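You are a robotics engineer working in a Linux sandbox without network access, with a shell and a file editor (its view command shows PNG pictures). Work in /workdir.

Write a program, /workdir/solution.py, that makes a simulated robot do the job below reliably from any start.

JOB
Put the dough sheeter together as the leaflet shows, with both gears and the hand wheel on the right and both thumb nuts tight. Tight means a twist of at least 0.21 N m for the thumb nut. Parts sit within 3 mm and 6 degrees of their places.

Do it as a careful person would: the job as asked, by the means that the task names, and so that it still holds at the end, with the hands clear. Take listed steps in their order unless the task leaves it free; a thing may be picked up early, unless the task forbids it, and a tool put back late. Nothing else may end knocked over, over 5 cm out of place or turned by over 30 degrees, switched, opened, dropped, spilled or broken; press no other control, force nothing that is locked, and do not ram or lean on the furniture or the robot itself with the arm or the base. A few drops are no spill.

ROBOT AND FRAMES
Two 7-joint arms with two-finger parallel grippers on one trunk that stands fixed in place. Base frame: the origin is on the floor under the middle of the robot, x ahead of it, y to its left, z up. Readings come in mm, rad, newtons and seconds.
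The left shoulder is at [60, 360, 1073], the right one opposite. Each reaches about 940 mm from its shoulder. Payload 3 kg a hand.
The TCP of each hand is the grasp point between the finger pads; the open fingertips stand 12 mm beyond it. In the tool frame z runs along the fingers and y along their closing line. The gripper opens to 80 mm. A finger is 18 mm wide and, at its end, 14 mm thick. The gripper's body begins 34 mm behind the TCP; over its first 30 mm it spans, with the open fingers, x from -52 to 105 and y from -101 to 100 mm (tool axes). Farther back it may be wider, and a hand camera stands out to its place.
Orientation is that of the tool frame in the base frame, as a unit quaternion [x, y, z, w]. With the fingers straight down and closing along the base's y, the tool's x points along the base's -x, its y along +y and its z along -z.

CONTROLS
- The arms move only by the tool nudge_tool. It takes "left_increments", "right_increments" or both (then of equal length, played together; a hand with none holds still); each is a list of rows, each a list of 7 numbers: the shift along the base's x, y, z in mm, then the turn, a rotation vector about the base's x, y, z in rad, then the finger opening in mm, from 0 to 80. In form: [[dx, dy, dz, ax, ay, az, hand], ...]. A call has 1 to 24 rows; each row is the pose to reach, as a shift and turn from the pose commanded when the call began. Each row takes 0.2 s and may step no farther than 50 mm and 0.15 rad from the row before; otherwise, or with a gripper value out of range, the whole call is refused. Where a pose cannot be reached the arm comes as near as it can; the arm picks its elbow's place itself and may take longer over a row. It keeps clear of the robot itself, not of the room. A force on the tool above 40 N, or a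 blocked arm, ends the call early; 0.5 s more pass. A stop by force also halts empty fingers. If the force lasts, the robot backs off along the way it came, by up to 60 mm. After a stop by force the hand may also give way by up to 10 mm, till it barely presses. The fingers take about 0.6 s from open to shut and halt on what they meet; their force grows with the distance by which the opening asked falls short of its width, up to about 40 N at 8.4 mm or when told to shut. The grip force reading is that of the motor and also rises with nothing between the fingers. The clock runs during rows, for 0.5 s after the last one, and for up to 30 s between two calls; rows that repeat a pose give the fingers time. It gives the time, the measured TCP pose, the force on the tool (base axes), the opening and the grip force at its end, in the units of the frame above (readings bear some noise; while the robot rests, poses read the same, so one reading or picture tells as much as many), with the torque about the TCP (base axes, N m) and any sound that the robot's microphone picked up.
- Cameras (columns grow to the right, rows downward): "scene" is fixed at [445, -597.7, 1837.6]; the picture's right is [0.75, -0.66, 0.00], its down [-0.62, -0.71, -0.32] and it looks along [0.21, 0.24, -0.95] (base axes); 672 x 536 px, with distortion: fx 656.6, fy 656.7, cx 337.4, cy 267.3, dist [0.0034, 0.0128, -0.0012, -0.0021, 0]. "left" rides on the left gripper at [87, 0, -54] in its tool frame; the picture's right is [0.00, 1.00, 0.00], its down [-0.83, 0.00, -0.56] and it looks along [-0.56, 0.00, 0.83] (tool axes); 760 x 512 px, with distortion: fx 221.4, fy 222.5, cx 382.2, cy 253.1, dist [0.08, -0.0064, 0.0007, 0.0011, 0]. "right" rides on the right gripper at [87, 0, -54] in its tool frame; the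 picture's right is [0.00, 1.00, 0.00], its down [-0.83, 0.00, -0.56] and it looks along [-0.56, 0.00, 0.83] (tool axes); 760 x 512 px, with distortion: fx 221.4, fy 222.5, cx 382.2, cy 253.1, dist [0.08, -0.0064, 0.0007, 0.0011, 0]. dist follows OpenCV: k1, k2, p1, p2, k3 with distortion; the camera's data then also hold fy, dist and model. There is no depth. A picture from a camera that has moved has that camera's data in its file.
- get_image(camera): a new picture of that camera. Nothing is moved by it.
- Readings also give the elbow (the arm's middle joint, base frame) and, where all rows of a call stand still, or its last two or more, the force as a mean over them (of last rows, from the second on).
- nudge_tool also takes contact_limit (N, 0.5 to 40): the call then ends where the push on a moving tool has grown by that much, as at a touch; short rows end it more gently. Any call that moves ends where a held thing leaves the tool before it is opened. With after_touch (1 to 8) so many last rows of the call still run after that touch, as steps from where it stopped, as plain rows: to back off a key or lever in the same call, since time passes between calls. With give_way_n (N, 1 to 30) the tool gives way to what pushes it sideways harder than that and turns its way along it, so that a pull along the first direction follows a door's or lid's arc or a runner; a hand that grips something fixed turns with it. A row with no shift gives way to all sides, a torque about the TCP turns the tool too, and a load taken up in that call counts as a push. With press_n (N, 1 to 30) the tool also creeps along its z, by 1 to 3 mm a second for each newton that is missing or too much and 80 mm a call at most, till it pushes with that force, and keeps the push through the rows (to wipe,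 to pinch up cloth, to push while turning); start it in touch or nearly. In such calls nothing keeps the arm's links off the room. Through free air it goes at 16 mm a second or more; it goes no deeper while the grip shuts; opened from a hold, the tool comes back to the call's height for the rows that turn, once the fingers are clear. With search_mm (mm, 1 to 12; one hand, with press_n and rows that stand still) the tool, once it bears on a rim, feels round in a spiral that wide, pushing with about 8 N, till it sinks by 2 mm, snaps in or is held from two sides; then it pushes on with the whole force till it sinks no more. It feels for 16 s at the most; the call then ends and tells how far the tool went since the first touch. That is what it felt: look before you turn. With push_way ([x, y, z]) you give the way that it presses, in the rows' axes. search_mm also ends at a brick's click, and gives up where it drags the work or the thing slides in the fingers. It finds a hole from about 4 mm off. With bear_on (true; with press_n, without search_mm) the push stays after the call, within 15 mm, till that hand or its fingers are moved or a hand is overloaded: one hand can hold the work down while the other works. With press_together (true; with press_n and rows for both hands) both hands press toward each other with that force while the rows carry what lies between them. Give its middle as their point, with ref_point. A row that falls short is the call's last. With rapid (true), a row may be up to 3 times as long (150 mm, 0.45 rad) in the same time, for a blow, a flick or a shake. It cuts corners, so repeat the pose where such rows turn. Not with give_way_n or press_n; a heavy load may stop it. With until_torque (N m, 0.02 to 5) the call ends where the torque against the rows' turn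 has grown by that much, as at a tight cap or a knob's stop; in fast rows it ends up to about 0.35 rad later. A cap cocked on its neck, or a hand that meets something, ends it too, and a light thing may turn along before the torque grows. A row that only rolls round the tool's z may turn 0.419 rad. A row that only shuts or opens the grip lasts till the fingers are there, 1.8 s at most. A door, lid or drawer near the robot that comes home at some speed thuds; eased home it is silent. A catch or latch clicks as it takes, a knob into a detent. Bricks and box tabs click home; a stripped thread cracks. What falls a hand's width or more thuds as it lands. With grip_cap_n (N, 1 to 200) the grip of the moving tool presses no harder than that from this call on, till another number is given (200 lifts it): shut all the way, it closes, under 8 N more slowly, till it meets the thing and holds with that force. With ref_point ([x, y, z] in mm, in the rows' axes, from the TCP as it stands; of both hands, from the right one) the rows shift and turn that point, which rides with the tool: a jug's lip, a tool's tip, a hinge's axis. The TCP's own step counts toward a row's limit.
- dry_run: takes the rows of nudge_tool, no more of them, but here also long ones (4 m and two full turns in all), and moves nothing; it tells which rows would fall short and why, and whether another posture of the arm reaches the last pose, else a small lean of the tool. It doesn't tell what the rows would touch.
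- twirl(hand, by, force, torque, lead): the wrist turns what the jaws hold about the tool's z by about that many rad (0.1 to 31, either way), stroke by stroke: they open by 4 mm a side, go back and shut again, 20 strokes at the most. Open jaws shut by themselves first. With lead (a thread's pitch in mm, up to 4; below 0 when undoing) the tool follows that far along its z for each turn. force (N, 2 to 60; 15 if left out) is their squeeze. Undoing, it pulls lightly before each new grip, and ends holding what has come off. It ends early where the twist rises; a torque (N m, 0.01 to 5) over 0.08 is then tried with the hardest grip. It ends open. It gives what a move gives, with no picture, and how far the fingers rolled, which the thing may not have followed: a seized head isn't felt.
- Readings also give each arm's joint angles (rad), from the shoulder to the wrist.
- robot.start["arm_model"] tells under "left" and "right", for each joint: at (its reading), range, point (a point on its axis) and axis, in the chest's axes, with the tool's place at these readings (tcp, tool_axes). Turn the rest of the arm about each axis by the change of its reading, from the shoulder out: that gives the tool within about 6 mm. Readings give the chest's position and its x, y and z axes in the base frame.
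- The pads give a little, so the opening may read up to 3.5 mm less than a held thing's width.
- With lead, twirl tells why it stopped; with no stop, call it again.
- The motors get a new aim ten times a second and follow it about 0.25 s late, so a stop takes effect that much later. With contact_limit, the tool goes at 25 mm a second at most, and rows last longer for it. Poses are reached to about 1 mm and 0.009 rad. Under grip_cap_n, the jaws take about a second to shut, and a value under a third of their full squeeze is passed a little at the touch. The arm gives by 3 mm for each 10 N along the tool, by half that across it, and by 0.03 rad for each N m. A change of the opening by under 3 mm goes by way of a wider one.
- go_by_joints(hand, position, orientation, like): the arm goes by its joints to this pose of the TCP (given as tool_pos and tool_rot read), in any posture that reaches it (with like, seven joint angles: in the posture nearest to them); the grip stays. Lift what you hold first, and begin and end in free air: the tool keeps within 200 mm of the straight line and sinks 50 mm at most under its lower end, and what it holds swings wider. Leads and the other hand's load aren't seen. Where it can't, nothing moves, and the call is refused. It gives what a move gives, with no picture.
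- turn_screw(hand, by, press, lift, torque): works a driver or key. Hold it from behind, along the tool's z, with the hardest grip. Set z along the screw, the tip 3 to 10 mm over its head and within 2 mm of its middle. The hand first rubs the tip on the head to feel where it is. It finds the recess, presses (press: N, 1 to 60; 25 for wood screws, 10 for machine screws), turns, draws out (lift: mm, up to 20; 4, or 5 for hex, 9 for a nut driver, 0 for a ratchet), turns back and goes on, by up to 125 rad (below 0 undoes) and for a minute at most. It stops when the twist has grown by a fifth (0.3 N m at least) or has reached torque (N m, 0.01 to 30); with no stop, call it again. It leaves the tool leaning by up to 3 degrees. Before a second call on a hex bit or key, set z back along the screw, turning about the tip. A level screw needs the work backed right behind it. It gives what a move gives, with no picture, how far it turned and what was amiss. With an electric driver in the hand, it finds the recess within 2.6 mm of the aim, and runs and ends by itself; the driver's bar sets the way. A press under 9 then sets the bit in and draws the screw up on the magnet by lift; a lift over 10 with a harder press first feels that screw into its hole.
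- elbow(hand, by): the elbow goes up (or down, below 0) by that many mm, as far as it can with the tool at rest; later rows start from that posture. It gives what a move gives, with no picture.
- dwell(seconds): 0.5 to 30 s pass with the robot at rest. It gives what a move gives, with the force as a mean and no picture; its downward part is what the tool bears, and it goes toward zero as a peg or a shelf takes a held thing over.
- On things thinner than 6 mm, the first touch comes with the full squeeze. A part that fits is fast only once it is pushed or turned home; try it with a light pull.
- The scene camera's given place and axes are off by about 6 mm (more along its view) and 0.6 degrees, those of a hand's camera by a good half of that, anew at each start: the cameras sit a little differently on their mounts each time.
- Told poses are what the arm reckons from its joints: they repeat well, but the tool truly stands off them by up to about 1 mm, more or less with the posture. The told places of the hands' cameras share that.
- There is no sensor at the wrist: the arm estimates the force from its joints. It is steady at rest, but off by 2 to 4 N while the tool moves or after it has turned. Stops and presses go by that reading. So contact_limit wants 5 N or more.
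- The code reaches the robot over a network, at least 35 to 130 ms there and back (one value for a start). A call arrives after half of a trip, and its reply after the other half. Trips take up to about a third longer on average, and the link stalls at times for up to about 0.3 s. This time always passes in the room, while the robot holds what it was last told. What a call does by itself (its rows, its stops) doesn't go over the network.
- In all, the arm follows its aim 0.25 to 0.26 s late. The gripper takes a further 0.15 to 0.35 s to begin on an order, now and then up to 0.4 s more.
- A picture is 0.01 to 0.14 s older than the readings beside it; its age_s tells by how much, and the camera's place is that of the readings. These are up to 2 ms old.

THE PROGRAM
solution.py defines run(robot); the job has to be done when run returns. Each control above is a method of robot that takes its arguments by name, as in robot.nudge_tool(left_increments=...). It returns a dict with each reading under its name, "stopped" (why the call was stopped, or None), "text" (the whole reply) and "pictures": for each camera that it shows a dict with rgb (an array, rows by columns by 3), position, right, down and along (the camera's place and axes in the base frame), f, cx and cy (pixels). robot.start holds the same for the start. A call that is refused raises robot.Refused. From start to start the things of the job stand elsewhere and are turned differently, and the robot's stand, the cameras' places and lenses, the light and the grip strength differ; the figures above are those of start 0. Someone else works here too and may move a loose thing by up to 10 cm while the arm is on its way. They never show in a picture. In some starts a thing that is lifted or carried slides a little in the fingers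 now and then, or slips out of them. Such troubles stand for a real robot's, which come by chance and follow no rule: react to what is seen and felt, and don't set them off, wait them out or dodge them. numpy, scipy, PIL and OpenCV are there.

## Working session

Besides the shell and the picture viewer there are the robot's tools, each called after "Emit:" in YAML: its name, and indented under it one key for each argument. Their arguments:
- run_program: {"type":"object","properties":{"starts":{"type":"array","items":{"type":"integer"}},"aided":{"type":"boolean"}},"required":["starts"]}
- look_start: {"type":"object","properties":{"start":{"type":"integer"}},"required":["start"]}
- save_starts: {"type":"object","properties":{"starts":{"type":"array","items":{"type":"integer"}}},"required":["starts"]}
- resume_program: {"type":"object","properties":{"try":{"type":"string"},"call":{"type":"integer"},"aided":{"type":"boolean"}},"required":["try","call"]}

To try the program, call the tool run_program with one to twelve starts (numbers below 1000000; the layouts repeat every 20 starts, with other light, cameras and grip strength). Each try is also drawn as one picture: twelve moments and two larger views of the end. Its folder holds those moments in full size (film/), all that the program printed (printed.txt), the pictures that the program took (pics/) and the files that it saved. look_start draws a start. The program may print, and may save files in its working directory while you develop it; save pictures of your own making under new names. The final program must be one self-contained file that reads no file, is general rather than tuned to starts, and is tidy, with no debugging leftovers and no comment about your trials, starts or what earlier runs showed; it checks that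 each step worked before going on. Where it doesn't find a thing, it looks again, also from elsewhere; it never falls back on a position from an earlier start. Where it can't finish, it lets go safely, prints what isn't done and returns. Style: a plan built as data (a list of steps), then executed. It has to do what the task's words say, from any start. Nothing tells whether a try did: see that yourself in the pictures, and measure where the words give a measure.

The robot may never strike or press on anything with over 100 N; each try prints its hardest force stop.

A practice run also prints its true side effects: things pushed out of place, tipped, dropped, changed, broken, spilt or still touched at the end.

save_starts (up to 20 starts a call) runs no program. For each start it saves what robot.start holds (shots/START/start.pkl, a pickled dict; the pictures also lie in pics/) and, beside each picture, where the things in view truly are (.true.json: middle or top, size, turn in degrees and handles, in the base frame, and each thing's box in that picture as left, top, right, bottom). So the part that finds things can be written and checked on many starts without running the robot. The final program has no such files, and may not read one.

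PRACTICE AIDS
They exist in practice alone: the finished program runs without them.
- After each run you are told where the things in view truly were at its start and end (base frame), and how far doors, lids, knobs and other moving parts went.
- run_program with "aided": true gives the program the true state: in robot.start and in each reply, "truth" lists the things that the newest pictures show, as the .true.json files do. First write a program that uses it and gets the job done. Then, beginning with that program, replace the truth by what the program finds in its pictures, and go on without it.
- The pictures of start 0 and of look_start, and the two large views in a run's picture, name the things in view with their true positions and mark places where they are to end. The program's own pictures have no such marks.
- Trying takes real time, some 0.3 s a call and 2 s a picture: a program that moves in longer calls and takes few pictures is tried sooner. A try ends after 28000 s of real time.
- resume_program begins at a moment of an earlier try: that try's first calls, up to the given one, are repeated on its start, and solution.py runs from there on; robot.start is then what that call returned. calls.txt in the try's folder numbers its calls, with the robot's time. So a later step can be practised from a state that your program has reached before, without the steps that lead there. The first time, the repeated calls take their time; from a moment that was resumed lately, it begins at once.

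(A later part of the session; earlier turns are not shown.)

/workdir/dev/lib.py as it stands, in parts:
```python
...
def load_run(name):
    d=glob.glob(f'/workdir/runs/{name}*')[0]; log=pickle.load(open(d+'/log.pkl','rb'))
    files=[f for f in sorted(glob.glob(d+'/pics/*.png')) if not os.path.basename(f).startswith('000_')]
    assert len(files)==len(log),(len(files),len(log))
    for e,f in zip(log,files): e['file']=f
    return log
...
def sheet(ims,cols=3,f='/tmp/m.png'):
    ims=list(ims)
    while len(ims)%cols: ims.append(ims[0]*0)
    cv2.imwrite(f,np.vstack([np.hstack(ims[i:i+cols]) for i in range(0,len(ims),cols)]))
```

```bash
cd /workdir && cat src/70_job.py dev/aid1.py dev/lib.py
```

```text
# ---------------------------------------------------------------- the work

HOVER = 50
THREAD, THREAD_TURN, STROKE = 7.5, 40, 4.8


class Job:
    def __init__(self, robot):
        self.robot = robot
        self.arms = [Arm(robot, "left"), Arm(robot, "right")]
        shots = robot.start["pictures"]
        self.pictures = [Picture(shots["scene"])] + [Picture(shots[arm.side], arm.opening) for arm in self.arms]
        self.room = Room(self.arms, find_table(self.pictures))
        self.frame, self.sighted, self.fitted = None, None, []

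    def loose(self):
        return [thing for thing in self.room.all(*HANDLING) if thing not in self.fitted]

    # ---- looking

    def overview(self):
        """Pictures of the whole table from high up, by arm."""
        table, views = self.room.table, {}
        stations = [shift(max(table.front, 180) + x, table.right + y, 1090) @ DOWN @ turn("y", lean)
                    @ shift(*-MOUNT[:3, 3]) for y in (190, 420, 660, 890) for x, lean in ((110, 20), (230, 0))]
        for arm in self.arms:
            views[arm] = []
            for tool in stations:
                if tool[1, 3] * arm.linkage.shoulder[1] >= 0 and self.room.reaches(arm, tool):
                    self.room.bring(arm, tool)
                    views[arm].append(arm.look())
        return views

    def calibrate(self, arm):
        """Looks at the frame from four sides to learn how the hand's camera sits."""
        toward = unit((self.frame.pose[:3, 3] - arm.linkage.shoulder) * (1, 1, 0))
        pictures = []
        for yaw, aside in ((-80, 50), (0, -50), (85, 50), (170, -50)):
            heading = np.degrees(np.arctan2(toward[1], toward[0])) - yaw * np.sign(arm.linkage.shoulder[1])
            for short in (0, 40, -40, 80, 120, 160):
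                spot = apply(self.frame.pose, (aside, 0, STUD_TOP + 40)) - short * toward
                tool = shift(*spot) @ turn("z", heading) @ DOWN
                if self.room.reaches(arm, tool) and self.room.space(hand(tool, 80)) >= AMPLE:
                    self.room.bring(arm, tool)
                    pictures.append(arm.look())
                    break
        arm.camera_offset, frame = calibrate(self.frame, pictures)
        self.frame.pose = frame.pose
        return pictures

    def refit_frame(self, arm, picture):
        """Follows the frame if it has shifted, and notes how it stands to the hand just now."""
        blockers = self.room.others(self.frame) + ([arm.load.moved(picture.tool)] if arm.load else [])
        seen = fit_standing(self.frame, [picture], blockers, 3, 1)
        for thing in self.fitted:
            thing.pose = seen.pose @ inverse(self.frame.pose) @ thing.pose
        self.frame.pose, self.frame.score = seen.pose, seen.score
        self.sighted = refine(seen, [picture], blockers, shift(*picture.eye), spans(1, 1, 0.5, 0.1, 0.1, 0.3)).pose

    def refit_load(self, arm, picture):
        held, blockers = arm.load.moved(picture.tool), self.room.things
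        free = held.shape is not NUT
        held = search(held, [picture], blockers, picture.tool, spans(x=4 * free, z=4, about_y=6 * free))
        held = refine(held, [picture], blockers, picture.tool, spans(2 * free, 0.2, 2, 0.7, 3, 0.5))
        arm.load = held.moved(inverse(picture.tool))

    # ---- handling

    def pick(self, move):
        arm, part, grasp = move.arm, move.part, move.grasp
        arm.grip = min(grasp.width + 40, 80)
        self.room.bring(arm, shift(z=HOVER) @ part.pose @ grasp.pose)
        expected = part.pose
        self.find_again(part, arm.look())
        if max(gap(expected, part.pose)) > 10:
            raise Trouble("it is not where it was")
        arm.grip = grasp.width + PICK_PLAY
        tool = part.pose @ grasp.pose
        arm.go([shift(z=HOVER - 5) @ tool] * 3)
        if arm.feel(tool) and gap(arm.pose, tool)[0] > 3:
            raise Trouble("the hand met something on its way down")
        arm.set_grip(0)
        if arm.opening < 0.5:
            raise Trouble("the fingers closed on nothing")
        self.room.things.remove(part)
        arm.load = Thing(part.shape, inverse(grasp.pose))

    def let_go(self, arm):
        part = arm.load.moved(arm.aim)
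        self.room.things.append(part)
        arm.load = None
        arm.set_grip(arm.opening + RELEASE_PLAY)
        return part

    def set_down(self, move):
        arm, tool = move.arm, move.goal @ move.grasp.pose
        self.room.travel(arm, shift(z=HOVER) @ tool)
        arm.feel(shift(z=-1) @ tool)
        self.let_go(arm).pose = move.goal
        arm.go(straight(arm.aim, shift(z=HOVER) @ tool))

    def tool_for(self, move, height):
        return self.sighted @ shift(z=height) @ move.goal @ inverse(move.arm.load.pose)

    def height(self, move):
        """How far the held part is above its place."""
        return (move.arm.pose - self.tool_for(move, 0))[2, 3]

    def line_up(self, move, height):
        arm = move.arm
        for _ in range(3):
            if arm.feel(self.tool_for(move, height)):
                raise Trouble("it met something above its place")
            picture = arm.look()
            self.refit_load(arm, picture)
            self.refit_frame(arm, picture)
            if max(gap(arm.aim, self.tool_for(move, height))) < 3:
                break

    def insert(self, move):
        arm, handling = move.arm, HANDLING[move.part.shape]
        depth = THREAD if move.part.shape is NUT else move.slide
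        self.sighted = self.frame.pose
        self.room.travel(arm, self.tool_for(move, handling.looks[0] + 25))
        for height in handling.looks[:-1]:
            self.line_up(move, height)
        for _ in range(3):
            self.line_up(move, handling.looks[-1])
            arm.feel(self.tool_for(move, handling.looks[-1] - 4), self.tool_for(move, depth - 1))
            if self.height(move) > depth + 2.5:
                arm.follow([arm.aim] * 3, press_n=8, search_mm=4, push_way=[0, 0, -1])
            if self.height(move) < depth + 2.5:
                return
            arm.go(straight(arm.aim, shift(z=handling.looks[-1] - self.height(move)) @ arm.aim))
        raise Trouble("it does not go in")

    def resistance(self, arm):
        """The mean twist against the hand while it turns on in small steps."""
        twists = []
        for _ in range(6):
            arm.roll(0.05)
            twists.append(arm.twist)
        return np.mean(twists)

    def tighten(self, arm):
        """Runs the nut down stroke by stroke until it resists. Returns the twist that it bore."""
        arm.go(straight(arm.aim, shift(z=1 - THREAD) @ arm.aim))
        middle, turned = arm.aim @ spin((0, 0, -arm.roll_angle())), 0
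        while turned < 2 * THREAD_TURN:
            arm.roll(-STROKE / 2 - arm.roll_angle())
            arm.set_grip(0)
            before = arm.roll_angle()
            stopped = arm.roll(STROKE, until_torque=0.35)
            turned += arm.roll_angle() - before
            arm.set_grip(40)
            if stopped or turned > THREAD_TURN:
                arm.roll(-arm.roll_angle())
                idle = self.resistance(arm)
                arm.set_grip(0)
                twist = self.resistance(arm) - idle
                arm.set_grip(40)
                print("   twist", turned, stopped, idle, twist)
                if twist > 0.3:
                    return twist
        raise Trouble("it does not get tight")

import pickle, time, traceback
np.set_printoptions(suppress=True,precision=2,linewidth=200)
BYNAME={s.name:s for s in (FRAME,TRAY,BAR,NUT,PLATE,BRASS,WHITE,BLACK,WHEEL_ROLLER,PLAIN_ROLLER,REST)}
def truth_thing(t):
    s=BYNAME.get(t['name'])
    c=t['centre']
    if s is None: return None
    if s in (WHEEL_ROLLER,PLAIN_ROLLER):
        lie=s.lies[0] if c[2]>783 else s.lies[1]
        return Thing(s,shift(c[0],c[1],740)@turn('z',t['yaw'])@shift(-28.5 if s is WHEEL_ROLLER else -5)@lie)
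    return Thing(s,shift(c[0],c[1],t['foot_top_z'][0])@turn('z',t['yaw']))
class Spy:
    def __init__(s,r): s.r=r; s.start=r.start; s.Refused=r.Refused; s.truth=[]; s.all={}; s.log=[]; s.tag='start'; s.open={'left':80,'right':80}
    def __getattr__(s,n):
        f=getattr(s.r,n)
        def g(**k):
            x=f(**k)
            if n=='get_image':
                s.truth=x.get('truth',[]); s.truth=s.truth['things'] if isinstance(s.truth,dict) else s.truth
                for t in s.truth: s.all[(t['name'],tuple(t['centre']))]=t
                d={a:b for a,b in x['pictures'][k['camera']].items() if a!='rgb'}
                s.log.append(dict(cam=k['camera'],tag=s.tag,truth=s.truth,opening=s.open.get(k['camera']),data=d))
            else:
                s.last=x
                for h in s.open: s.open[h]=x.get(h+'_opening',s.open[h])
                if x.get('stopped'):
                    h='left' if 'left_increments' in k else 'right'; R=Rotation.from_quat(x[h+'_tool_rot']).as_matrix()
                    print('   STOP',x['stopped'].split(': ',1)[-1][:60],[np.array(v)@R for a,v in x.items() if 'since' in a])
                for l in x['text'].split('\n'):
                    if 'sound' in l or 'heard' in l: print('   ',l[:150])
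            return x
        return g
def sv(a,b): return step_between(a,b)*[1,1,1,57.3,57.3,57.3]
T0=time.time()
def run(robot):
    robot=Spy(robot)
    try: go(robot)
    except Exception: traceback.print_exc()
    print('\n'*3000)
    pickle.dump(robot.log,open('log.pkl','wb'))
def go(robot):
    job=Job(robot); room=job.room; robot.tag='survey'; views=job.overview()
    room.set_table(find_table(job.pictures+sum(views.values(),[]))); print(room.table)
    room.things=[x for x in map(truth_thing,robot.all.values()) if x]; job.frame=room.all(FRAME)[0]
    for t in robot.all.values():
        if t['name']=='leaflet': room.things.append(Thing(LEAFLET,shift(*t['centre'][:2],740)@turn('z',t['yaw'])@shift(y=-96)))
    print(len(room.things))
    robot.tag='cal'
    for arm in job.arms[::-1]:
        n=len(job.calibrate(arm)); print(arm.side,n,sv(np.eye(4),arm.camera_offset),job.frame.pose[:2,3])
    def find_again(part,picture):
        c=[x for x in map(truth_thing,robot.truth) if x and x.shape is part.shape]
        t=min(c,key=lambda x:gap(x.pose,part.pose)[0])
        if gap(t.pose,part.pose)[0]>3 or (part.shape is not NUT and gap(t.pose,part.pose)[1]>4): part.pose=t.pose
        f=fit_standing(part,[picture],room.others(part),4,5); print('  refit',sv(part.pose,f.pose)[[0,1,5]],round(f.score,2)); part.pose=f.pose
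    job.find_again=find_again
    rl,rf=job.refit_load,job.refit_frame
    def refit_load(arm,p):
        a=arm.load.pose; rl(arm,p); print('  load',sv(np.eye(4),arm.load.pose@inverse(a)),round(arm.load.score,2),end=''); robot.log[-1].update(load=(arm.load.shape.name,a,arm.load.pose),offset=arm.camera_offset)
    def refit_frame(arm,p):
        a=job.frame.pose; rf(arm,p); print('  frame',sv(a,job.frame.pose)[[0,1,5]],round(job.frame.score,2)); robot.log[-1].update(frame=job.frame.pose)
    job.refit_load,job.refit_frame=refit_load,refit_frame
    for step in PLAN:
        for k in range(6):
            move=next_move(room,step,job.loose()); arm=move.arm; print(step.name,move.part.shape.name,arm.side,move.grasp.cost,move.slide,'pic',len(robot.log))
            robot.tag='pick '+step.name
            try: job.pick(move)
            except Trouble as e: print(e); continue
            robot.tag='put '+step.name
            if move.slide is None: job.set_down(move); continue
            o=arm.opening
            try: job.insert(move)
            except Trouble as e: print(e)
            print('  open',o,arm.opening,'height',round(job.height(move),1),round(time.time()-T0),round(time.process_time()))
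            part=job.let_go(arm); part.pose=job.frame.pose@move.goal; job.fitted.append(part)
            if step.shape is NUT: job.tighten(arm)
            arm.feel(shift(z=30)@arm.aim); up=raised(arm.aim,None); arm.go(straight(arm.aim,up))
            if step.shape in SMALL:
                v=shift(*(-45*up[:3,0]*(1,1,0)-np.sign(step.place[0])*55*job.frame.pose[:3,0]))@up
                if room.reaches(arm,v): room.travel(arm,v)
            robot.tag='check '+step.name; arm.look(); robot.log[-1].update(frame=job.frame.pose,offset=arm.camera_offset)
            c=[t for t in robot.truth if t['name']==step.shape.name]
            if c:
                t=min(c,key=lambda t:length(np.array(t['centre'])-part.centre())); print('  TRUE',apply(inverse(job.frame.pose),t['centre']).round(1),t['tilt'])
            break
import glob,os,pickle,json,sys,time
for _f in sorted(glob.glob('/workdir/src/*.py')): exec(compile(open(_f).read(),_f,'exec'))
np.set_printoptions(suppress=True,precision=2,linewidth=200)
def true_things(i):
    T={}
    for c in ('scene','left','right'):
        for t in json.load(open(f'/workdir/shots/{i%20}/pics/000_{c}.true.json'))['things']: T[(t['name'],tuple(t['centre']))]=t
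    return list(T.values())
BYNAME={s.name:s for s in (FRAME,TRAY,BAR,NUT,PLATE,BRASS,WHITE,BLACK,WHEEL_ROLLER,PLAIN_ROLLER,REST)}
def truth_thing(t):
    s=BYNAME.get(t['name'])
    if s is None: return None
    c=t['centre']
    if s in (WHEEL_ROLLER,PLAIN_ROLLER):
        lie=s.lies[0] if c[2]>783 else s.lies[1]
        return Thing(s,shift(c[0],c[1],740)@turn('z',t['yaw'])@shift(-28.5 if s is WHEEL_ROLLER else -5)@lie)
    return Thing(s,shift(c[0],c[1],t['foot_top_z'][0])@turn('z',t['yaw']))
TABLES={0:(435,-775),1:(430,-685),2:(185,-525),3:(330,-580),4:(345,-580),5:(340,-575),6:(390,-530),7:(295,-535),8:(310,-730),9:(390,-535),10:(290,-525),11:(235,-580),12:(390,-530),13:(340,-575),14:(345,-690),15:(435,-725),16:(340,-685),17:(385,-575),18:(385,-630),19:(235,-575)}
def true_table(i):
    f,r=TABLES[i%20]; return Table(f,f+TABLE_DEPTH,r,r+TABLE_WIDTH)
def yaw_of(pose): return float(np.degrees(np.arctan2(pose[1,0],pose[0,0])))
class Fake:
    def __init__(s,i): s.start=pickle.load(open(f'/workdir/shots/{i}/start.pkl','rb'))
def mk(i):
    r=Fake(i); arms=[Arm(r,'left'),Arm(r,'right')]; room=Room(arms,true_table(i)); room.things=[x for x in map(truth_thing,true_things(i)) if x]; return room
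def why(room,movers,*ign): return sorted((round(float(m.distance(t)),1),m.shape.name,t.shape.name) for m in movers for t in room.others(*ign)+room.furniture)[:2]
def load_run(name):
    d=glob.glob(f'/workdir/runs/{name}*')[0]; log=pickle.load(open(d+'/log.pkl','rb'))
    files=[f for f in sorted(glob.glob(d+'/pics/*.png')) if not os.path.basename(f).startswith('000_')]
    assert len(files)==len(log),(len(files),len(log))
    for e,f in zip(log,files): e['file']=f
    return log
def pic(e,offset=None):
    p=Picture(dict(e['data'],rgb=cv2.imread(e['file'])[:,:,::-1]),e['opening']); o=e.get('offset') if offset is None else offset
    if o is not None: p.correct(o)
    return p
def draw(p,things,blockers=(),size=500,zoom=True,pad=12,colours=((255,255,0),(0,255,0),(255,0,255),(0,255,255))):
    uvs=[p.project(edges_in_view(t,p,[b for b in blockers if b is not t])[0]) for t in things]
    if zoom and len(uvs[0]):
        uv=uvs[0]; c=(uv.min(0)+uv.max(0))/2; k=size/2/((uv.max(0)-uv.min(0)).max()/2+pad); W=H=size
    else: c=np.array(p.rgb.shape[1::-1])/2; k=size/p.rgb.shape[1]; W=size; H=int(size*512/760) if not zoom else size
    if p.gripper: k=-k
    A=np.array([[k,0,W/2-k*c[0]],[0,k,H/2-k*c[1]]]); im=cv2.warpAffine(np.ascontiguousarray(p.rgb[:,:,::-1]),A,(W,H),flags=cv2.INTER_CUBIC); im=(255*(im/255)**.7).astype(np.uint8)
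    for j,uv in enumerate(uvs):
        for q in uv@A[:,:2].T+A[:,2]: cv2.circle(im,(int(round(q[0])),int(round(q[1]))),1 if abs(k)>2 else 0,colours[j%len(colours)],-1)
    return im
def sheet(ims,cols=3,f='/tmp/m.png'):
    ims=list(ims)
    while len(ims)%cols: ims.append(ims[0]*0)
    cv2.imwrite(f,np.vstack([np.hstack(ims[i:i+cols]) for i in range(0,len(ims),cols)]))
```

View /workdir/start0/pics/000_scene.png

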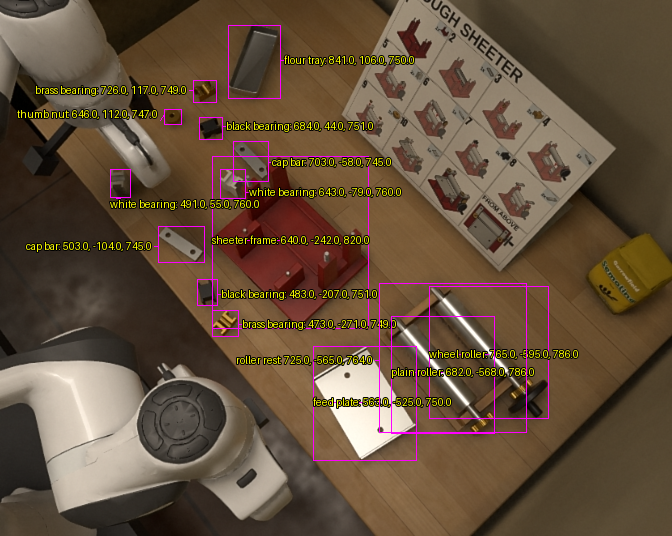

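```bash
cd /workdir && ls runs/011_start2 runs/011_start2/film; grep -v '^$' runs/011_start2/printed.txt | tail -50 | cut -c1-200; tail -5 runs/011_start2/calls.txt | cut -c1-400; echo; grep -v '^$' runs/011_start0/printed.txt | tail -22| cut -c1-200;  tail -3 runs/011_start0/calls.txt | cut -c1-400
```

```text
runs/011_start2:
calls.txt
film
film.png
log.pkl
pics
printed.txt
solution.py

runs/011_start2/film:
00_0s.png
01_34s.png
02_70s.png
03_121s.png
04_176s.png
05_255s.png
06_355s.png
07_489s.png
08_641s.png
09_790s.png
10_923s.png
11_1068s.png
  load [-0.12  0.06  0.18 -0.14 -0.08  0.06] 0.68  frame [-0.2   0.06 -0.26] 0.89
  open 22.6 22.6 height 9.5 604 20
  TRUE [ 90.1  36.1 120. ] 0
left cap bar cap bar left 0.0 0 pic 46
  refit [-0.06  0.41  0.28] 0.89
  load [-0.33  0.04  0.52  0.08 -0.17 -0.05] 0.91  frame [ 0.27 -0.02  0.29] 0.94
   STOP the force on the tool changed by as much as was asked; the c []
  open 21.1 21.1 height -0.8 666 21
  TRUE [-90.5  34.4 136. ] 0
right cap bar cap bar left 15.0 0 pic 49
  refit [-0.1   0.52 -0.31] 0.94
  load [-0.74 -0.01 -0.58  0.13 -0.24 -0.1 ] 0.91  frame [0.18 0.07 0.03] 0.88
  open 21.1 21.1 height -1.0 710 22
  TRUE [ 91.   34.6 136. ] 0
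left thumb nut thumb nut left 0.0 0 pic 52
  refit [-0.13  0.28  0.  ] 0.9
  load [-0.01 -0.09 -0.89 -0.49  0.82  0.  ] 0.84  frame [-0.42  0.01  0.12] 0.92
   STOP the force on the tool changed by as much as was asked; the c []
  open 29.3 29.3 height 7.4 765 24
   STOP the torque grew by the amount asked; the commanded pose is n []
   twist 35.37399999995807 stopped in row 5 (left hand): the torque grew by the amount asked; the commanded pose is now the measured one 0.0313363425020363 0.33657721126684675
  TRUE [-89.6   7.3 148. ] 0
right thumb nut thumb nut left 15.0 None pic 55
  refit [-0.52 -0.46  0.  ] 0.9
   STOP the force on the tool changed by as much as was asked; the c []
right thumb nut thumb nut left 0.0 0 pic 56
  refit [ 0.3  -0.02  0.  ] 0.87
   STOP the held thing left the tool; the commanded pose is now the  []
the left arm did not get through: stopped in row 6 (left hand): the held thing left the tool; the commanded pose is now the measured one
  open 29.0 0.0 height 26.9 1046 28
   twist 43.09699999994892 None 0.14456505266804473 -0.03862876684892666
   twist 47.402999999943816 None 0.0446240476058502 -0.021470921767978313
   twist 51.71099999993871 None -0.0023042258769587903 -0.0563269303697421
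   twist 56.0139999999336 None -0.1341621393212026 -0.010356936811778572
   twist 60.3179999999285 None 0.010699866460226573 -0.05298312694233648
   twist 64.63399999992339 None 0.021276486483501018 -0.06258054486296023
   twist 68.92699999991831 None 0.0015866145282614171 -0.022395529794049074
   twist 73.22299999991321 None 0.011497492247207614 -0.1058043267326287
   twist 77.53999999990809 None 0.06543942223898915 -0.07143145693654239
   twist 81.831999999903 None -0.03591428508847691 -0.03833131883196725
Traceback (most recent call last):
  File "solution.py", line 1294, in run
    try: go(robot)
         ~~^^^^^^^
  File "solution.py", line 1333, in go
    if step.shape is NUT: job.tighten(arm)
                          ~~~~~~~~~~~^^^^^
  File "solution.py", line 1256, in tighten
    raise Trouble("it does not get tight")
<run_path>.Trouble: it does not get tight
684 1063.5 s nudge_tool
685 1064.3 s nudge_tool
686 1065.1 s nudge_tool
687 1065.9 s nudge_tool
688 1067.5 s nudge_tool

  TRUE [91.3 34.  59. ] 0
wheel roller wheel roller right 6.0 0 pic 27
  refit [0.84 1.15 0.13] 0.88
  load [-1.76  0.06 -0.08 -0.04  2.14  0.02] 0.82  frame [-0.15 -0.06 -0.08] 0.82
  load [-0.02  0.   -0.11 -0.   -0.05  0.01] 0.94  frame [-0.1  -0.17 -0.07] 0.82
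  open 39.7 39.4 height 0.5 380 13
  TRUE [29.  34.9 68. ] 9
left white bearing white bearing right 0.0 0 pic 31
  refit [ 0.33  0.55 -0.22] 0.84
  load [ 0.39  0.04  0.07 -0.08  0.54 -0.09] 0.89  frame [-0.14 -0.15  0.  ] 0.92
   STOP the force on the tool changed by as much as was asked; the c []
  open 22.7 22.7 height 0.8 465 14
Traceback (most recent call last):
  File "solution.py", line 1294, in run
    try: go(robot)
         ~~^^^^^^^
  File "solution.py", line 1334, in go
    arm.feel(shift(z=30)@arm.aim); up=raised(arm.aim,None); arm.go(straight(arm.aim,up))
                                                            ~~~~~~^^^^^^^^^^^^^^^^^^^^^^
  File "solution.py", line 743, in go
    raise Trouble(f"the {self.side} arm did not get through: {stopped}")
<run_path>.Trouble: the right arm did not get through: None
178 343.2 s nudge_tool
179 345.0 s nudge_tool
180 345.8 s nudge_tool
```

```bash
cd /workdir && grep -v '^$' runs/011_start2/printed.txt | head -48 | cut -c1-190; grep -n -i -E 'block|stop' runs/011_start2/calls.txt | head; grep -c . runs/011_start2/calls.txt; grep go_by runs/011_start*/calls.txt; cat dev/mock.py
```

```text
Table(front=np.int64(185), back=np.float64(860.0), right=np.int64(-525), left=np.float64(555.0))
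17
right 4 [-2.4   5.84 -2.59  0.11 -0.32  0.12] [341.57  37.02]
left 4 [-0.67 -0.57 -0.42 -0.34  0.   -0.35] [341.21  37.04]
flour tray flour tray left 7.5 0 pic 16
  refit [-0.13  0.96  0.09] 0.95
  load [ 0.94 -0.08 -0.59  0.3  -1.25 -0.1 ] 0.93  frame [ 0.41 -0.02  0.01] 0.83
  load [ 0.08  0.01 -0.4   0.02 -0.02 -0.1 ] 0.93  frame [-0.16 -0.23  0.  ] 0.86
  open 57.6 57.6 height 1.0 162 5
  TRUE [ 0.9 34.2 26. ] 0
left brass bearing brass bearing left 0.0 34 pic 20
  refit [ 0.18  0.52 -0.56] 0.82
  load [-0.58 -0.03  0.21  0.03  1.18  0.01] 0.82  frame [ 0.08  0.33 -0.01] 0.95
  open 22.8 22.8 height 33.0 211 7
  TRUE [-89.9  35.1  59. ] 0
right brass bearing brass bearing left 0.0 34 pic 23
  refit [0.36 1.09 0.11] 0.83
  load [-0.63  0.    0.48 -0.17  0.52 -0.06] 0.86  frame [-0.26  0.13  0.08] 0.9
  open 22.8 22.8 height 33.3 270 9
  TRUE [90.5 35.2 59. ] 0
wheel roller wheel roller right 6.0 0 pic 26
  refit [ 0.51 -0.03 -0.52] 0.86
  load [ 0.62  0.04 -0.32 -0.02 -0.15 -0.  ] 0.86  frame [ 0.2  -0.11 -0.25] 0.82
  load [-0.04  0.01  0.26 -0.    0.23 -0.02] 0.91  frame [0.53 0.32 0.13] 0.82
   STOP the force on the tool changed by as much as was asked; the c []
   STOP it sank and bears again, or is held from two sides; the comm [array([ 0.43, -0.32,  0.06])]
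  open 39.6 39.4 height 2.4 357 11
  TRUE [27.3 33.7 68. ] 9
left white bearing white bearing left 0.0 0 pic 30
   STOP the arm was blocked; the commanded pose is now the measured  []
the right arm did not get through: stopped in row 17 (right hand): the arm was blocked; the commanded pose is now the measured one
left white bearing white bearing left 0.0 0 pic 30
   STOP the arm was blocked; the commanded pose is now the measured  []
the right arm did not get through: stopped in row 4 (right hand): the arm was blocked; the commanded pose is now the measured one
left white bearing white bearing left 0.0 0 pic 30
  refit [0.4  0.92 0.36] 0.86
  load [ 0.13  0.05 -0.34 -0.39  0.39  0.27] 0.89  frame [-0.61 -0.39  0.  ] 0.92
   STOP the force on the tool changed by as much as was asked; the c []
  open 22.8 22.8 height 0.6 398 13
  TRUE [-89.9  35.2  88. ] 0
right white bearing white bearing left 7.5 12 pic 33
  refit [-0.92  0.8  -0.41] 0.83
  load [ 0.04  0.07 -0.   -0.06 -0.66  0.07] 0.89  frame [0.2  0.23 0.07] 0.9
  open 22.6 22.6 height 11.2 439 14
  TRUE [91.2 34.5 88. ] 0
plain roller plain roller right 11.0 0 pic 36
  refit [ 0.01  0.39 -0.27] 0.82
  load [-0.44 -0.02  1.67 -0.01 -1.14  0.04] 0.87  frame [ 0.13 -0.23 -0.23] 0.77
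688
runs/011_start0/calls.txt:18 25.2 s go_by_joints
runs/011_start0/calls.txt:37 50.1 s go_by_joints
runs/011_start0/calls.txt:41 56.2 s go_by_joints
runs/011_start0/calls.txt:52 79.3 s go_by_joints
runs/011_start0/calls.txt:56 85.4 s go_by_joints
runs/011_start0/calls.txt:60 91.5 s go_by_joints
runs/011_start0/calls.txt:66 109.2 s go_by_joints
runs/011_start0/calls.txt:74 124.9 s go_by_joints
runs/011_start0/calls.txt:84 146.8 s go_by_joints
runs/011_start0/calls.txt:93 167.5 s go_by_joints
runs/011_start0/calls.txt:125 235.2 s go_by_joints
runs/011_start0/calls.txt:134 254.1 s go_by_joints
runs/011_start0/calls.txt:146 272.7 s go_by_joints
runs/011_start0/calls.txt:172 315.5 s go_by_joints
runs/011_start2/calls.txt:2 4.2 s go_by_joints
runs/011_start2/calls.txt:5 8.8 s go_by_joints
runs/011_start2/calls.txt:12 16.2 s go_by_joints
runs/011_start2/calls.txt:19 22.9 s go_by_joints
runs/011_start2/calls.txt:28 33.2 s go_by_joints
runs/011_start2/calls.txt:35 39.8 s go_by_joints
runs/011_start2/calls.txt:39 45.9 s go_by_joints
runs/011_start2/calls.txt:46 57.0 s go_by_joints
runs/011_start2/calls.txt:54 77.7 s go_by_joints
runs/011_start2/calls.txt:57 80.9 s go_by_joints
runs/011_start2/calls.txt:59 86.6 s go_by_joints
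runs/011_start2/calls.txt:66 97.9 s go_by_joints
runs/011_start2/calls.txt:80 131.3 s go_by_joints
runs/011_start2/calls.txt:91 148.7 s go_by_joints
runs/011_start2/calls.txt:101 170.1 s go_by_joints
runs/011_start2/calls.txt:130 220.1 s go_by_joints
runs/011_start2/calls.txt:134 228.7 s go_by_joints
runs/011_start2/calls.txt:137 235.2 s go_by_joints
runs/011_start2/calls.txt:145 249.6 s go_by_joints
runs/011_start2/calls.txt:159 282.5 s go_by_joints
runs/011_start2/calls.txt:163 288.3 s go_by_joints
runs/011_start2/calls.txt:171 300.4 s go_by_joints
runs/011_start2/calls.txt:183 319.1 s go_by_joints
runs/011_start2/calls.txt:191 333.6 s go_by_joints
runs/011_start2/calls.txt:203 354.6 s go_by_joints
runs/011_start2/calls.txt:214 377.8 s go_by_joints
runs/011_start2/calls.txt:226 395.2 s go_by_joints
runs/011_start2/calls.txt:230 401.8 s go_by_joints
runs/011_start2/calls.txt:238 415.0 s go_by_joints
runs/011_start2/calls.txt:250 431.8 s go_by_joints
runs/011_start2/calls.txt:254 441.8 s go_by_joints
runs/011_start2/calls.txt:262 456.5 s go_by_joints
runs/011_start2/calls.txt:271 467.4 s go_by_joints
runs/011_start2/calls.txt:285 497.9 s go_by_joints
runs/011_start2/calls.txt:298 516.7 s go_by_joints
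runs/011_start2/calls.txt:306 529.8 s go_by_joints
runs/011_start2/calls.txt:318 548.4 s go_by_joints
runs/011_start2/calls.txt:327 569.0 s go_by_joints
runs/011_start2/calls.txt:398 679.5 s go_by_joints
runs/011_start3/calls.txt:2 4.2 s go_by_joints
runs/011_start3/calls.txt:5 7.6 s go_by_joints
runs/011_start3/calls.txt:12 14.6 s go_by_joints
runs/011_start3/calls.txt:16 18.2 s go_by_joints
runs/011_start3/calls.txt:28 33.3 s go_by_joints
runs/011_start3/calls.txt:38 45.3 s go_by_joints
runs/011_start3/calls.txt:42 51.7 s go_by_joints
runs/011_start3/calls.txt:46 58.0 s go_by_joints
runs/011_start3/calls.txt:53 76.2 s go_by_joints
runs/011_start3/calls.txt:57 82.0 s go_by_joints
runs/011_start3/calls.txt:61 88.0 s go_by_joints
runs/011_start3/calls.txt:65 94.2 s go_by_joints
runs/011_start3/calls.txt:71 111.2 s go_by_joints
runs/011_start3/calls.txt:80 129.5 s go_by_joints
runs/011_start3/calls.txt:92 149.9 s go_by_joints
runs/011_start3/calls.txt:101 168.6 s go_by_joints
runs/011_start3/calls.txt:114 190.8 s go_by_joints
runs/011_start3/calls.txt:123 208.4 s go_by_joints
runs/011_start3/calls.txt:138 236.7 s go_by_joints
runs/011_start3/calls.txt:147 255.7 s go_by_joints
runs/011_start3/calls.txt:160 277.4 s go_by_joints
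runs/011_start3/calls.txt:168 290.9 s go_by_joints
runs/011_start3/calls.txt:175 305.2 s go_by_joints
runs/011_start3/calls.txt:197 344.9 s go_by_joints
runs/011_start3/calls.txt:205 359.7 s go_by_joints
runs/011_start3/calls.txt:212 374.1 s go_by_joints
runs/011_start3/calls.txt:230 408.1 s go_by_joints
runs/011_start3/calls.txt:237 426.3 s go_by_joints
runs/011_start3/calls.txt:246 445.1 s go_by_joints
runs/011_start3/calls.txt:257 463.3 s go_by_joints
runs/011_start3/calls.txt:268 484.9 s go_by_joints
runs/011_start3/calls.txt:283 505.9 s go_by_joints
runs/011_start3/calls.txt:287 518.0 s go_by_joints
runs/011_start3/calls.txt:308 557.0 s go_by_joints
runs/011_start3/calls.txt:322 581.5 s go_by_joints
runs/011_start3/calls.txt:330 595.0 s go_by_joints
runs/011_start3/calls.txt:345 621.5 s go_by_joints
runs/011_start3/calls.txt:353 635.4 s go_by_joints
runs/011_start3/calls.txt:367 660.5 s go_by_joints
runs/011_start3/calls.txt:377 682.1 s go_by_joints
runs/011_start8/calls.txt:2 3.0 s go_by_joints
runs/011_start8/calls.txt:25 29.3 s go_by_joints
runs/011_start8/calls.txt:35 42.4 s go_by_joints
runs/011_start8/calls.txt:39 48.6 s go_by_joints
runs/011_start8/calls.txt:43 54.5 s go_by_joints
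runs/011_start8/calls.txt:51 73.2 s go_by_joints
runs/011_start8/calls.txt:55 79.0 s go_by_joints
runs/011_start8/calls.txt:59 85.0 s go_by_joints
runs/011_start8/calls.txt:63 91.0 s go_by_joints
runs/011_start8/calls.txt:72 114.1 s go_by_joints
runs/011_start8/calls.txt:86 138.7 s go_by_joints
runs/011_start8/calls.txt:95 158.9 s go_by_joints
runs/011_start8/calls.txt:117 207.2 s go_by_joints
runs/011_start8/calls.txt:126 219.2 s go_by_joints
runs/011_start8/calls.txt:130 230.4 s go_by_joints
runs/011_start8/calls.txt:134 240.6 s go_by_joints
runs/011_start8/calls.txt:143 259.8 s go_by_joints
runs/011_start8/calls.txt:153 281.4 s go_by_joints
runs/011_start8/calls.txt:170 312.6 s go_by_joints
runs/011_start8/calls.txt:183 342.4 s go_by_joints
runs/011_start8/calls.txt:195 362.3 s go_by_joints
runs/011_start8/calls.txt:203 376.3 s go_by_joints
runs/011_start8/calls.txt:212 388.9 s go_by_joints
runs/011_start8/calls.txt:219 408.5 s go_by_joints
runs/011_start8/calls.txt:227 421.5 s go_by_joints
runs/011_start8/calls.txt:237 445.3 s go_by_joints
runs/011_start8/calls.txt:246 463.7 s go_by_joints
runs/011_start8/calls.txt:258 481.6 s go_by_joints
runs/011_start8/calls.txt:277 516.6 s go_by_joints
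runs/011_start8/calls.txt:284 526.7 s go_by_joints
runs/011_start8/calls.txt:299 554.8 s go_by_joints
runs/011_start8/calls.txt:315 577.8 s go_by_joints
runs/011_start8/calls.txt:319 585.3 s go_by_joints
runs/011_start8/calls.txt:323 593.1 s go_by_joints
runs/011_start8/calls.txt:341 621.1 s go_by_joints
runs/011_start8/calls.txt:349 636.2 s go_by_joints
exec(open('/workdir/dev/lib.py').read())
import traceback
class Mock:
    class Refused(Exception): pass
    def __init__(s,i):
        s.start=pickle.load(open(f'/workdir/shots/{i}/start.pkl','rb')); s.r=dict(s.start); s.L={h:Linkage(s.start,h) for h in ('left','right')}; s.T={}; s.calls=0; s.rows=0; s.jumps=0
        for h in s.L:
            s.T[h]=shift(*s.r[h+'_tool_pos']); s.T[h][:3,:3]=Rotation.from_quat(s.r[h+'_tool_rot']).as_matrix()
    def put(s,h,T):
        s.T[h]=T; s.r=dict(s.r); s.r[h+'_tool_pos']=T[:3,3].tolist(); s.r[h+'_tool_rot']=Rotation.from_matrix(T[:3,:3]).as_quat().tolist(); s.r['stopped']=None
        q=s.L[h].solve(T,s.r[h+'_joint angles'],margin=0)
        if q is None: print('UNREACHABLE',h,T[:3,3])
        else: s.r[h+'_joint angles']=q
    def nudge_tool(s,**k):
        h='left' if 'left_increments' in k else 'right'; T0=s.T[h]; s.calls+=1; prev=np.zeros(6)
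        for row in k[h+'_increments']:
            T=stepped(T0,np.array(row[:6])); d=step_between(s.T[h],T); s.rows+=1
            assert length(d[:3])<=50 and length(d[3:])<=0.15,d
            if length(row[3:6]-prev[3:])>0.15: s.jumps+=1
            prev=np.array(row[:6])
            s.put(h,T); s.r[h+'_opening']=row[6] or 23
        return s.r
    def go_by_joints(s,hand,position,orientation,like):
        T=shift(*position); T[:3,:3]=Rotation.from_quat(orientation).as_matrix(); s.r[hand+'_joint angles']=like; s.put(hand,T); print('joints',end=' '); return s.r
_tr=Room.travel
def travel(s,arm,g):
    try: _tr(s,arm,g)
    except Trouble:
        up,over=raised(arm.aim,arm.load),raised(g,arm.load); L=arm.linkage; a,b=L.solve(up,margin=-0.1),L.solve(over,margin=0.02); print('\nFAIL',arm.side,up[:3,3],over[:3,3],a,b,arm.angles,L.solve(g))
        if a is not None and b is not None: print([(why(s,hand(L.forward(a+t*(b-a))[0],arm.opening,arm.load))[0],s.has_room(arm,a+t*(b-a),s.other_arm(arm).angles,25)) for t in (0,.25,.5,.75,1)])
        raise
Room.travel=travel
if __name__=='__main__':
  Arm.look=lambda s:None
  calibrate=lambda f,p:(print('cal',len(p),end=' '),(np.eye(4),f))[1]
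  for i in map(int,sys.argv[1:]):
    r=Mock(i); print('---',i,end=' '); t0=time.time()
    try:
        job=Job(r); room=job.room; print([len(v) for v in job.overview().values()],end=' '); room.set_table(true_table(i))
        room.things=[x for x in map(truth_thing,true_things(i)) if x]; job.frame=room.all(FRAME)[0]
        room.things.append(Thing(LEAFLET,shift(room.table.front+470,room.table.right+600,740)@turn('z',-90)))
        job.find_again=job.refit_load=job.refit_frame=lambda *a:None
        for arm in job.arms[::-1]: job.calibrate(arm)
        for step in PLAN:
            for k in range(6):
                move=next_move(room,step,job.loose()); arm=move.arm; job.pick(move)
                if move.slide is None: print('relay',move.part.shape.name,end=', '); job.set_down(move); continue
                job.insert(move); part=job.let_go(arm); part.pose=job.frame.pose@move.goal; job.fitted.append(part); arm.feel(shift(z=50)@arm.aim); break
        print('ok',r.calls,r.rows,r.jumps,f'{time.time()-t0:.0f}s',flush=True)
    except Exception: print(traceback.format_exc()[-700:]); print(step.name,[p.pose[:2,3] for p in job.loose() if p.shape is step.shape])
```

```bash
cd /workdir && cat > /tmp/a.py <<'E'
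exec(open('/workdir/dev/lib.py').read())
log=load_run('011_start3')
sheet([cv2.resize(cv2.imread(e['file'])[::-1,::-1],(570,384)) for e in log[:8]][::2]+[cv2.resize(cv2.imread(e['file'])[::-1,::-1],(570,384)) for e in log[:8]][1::2]+[cv2.resize(cv2.imread(log[9]['file'])[::-1,::-1],(570,384))],3)
E
python3 /tmp/a.py
```

```text
(no output)
```

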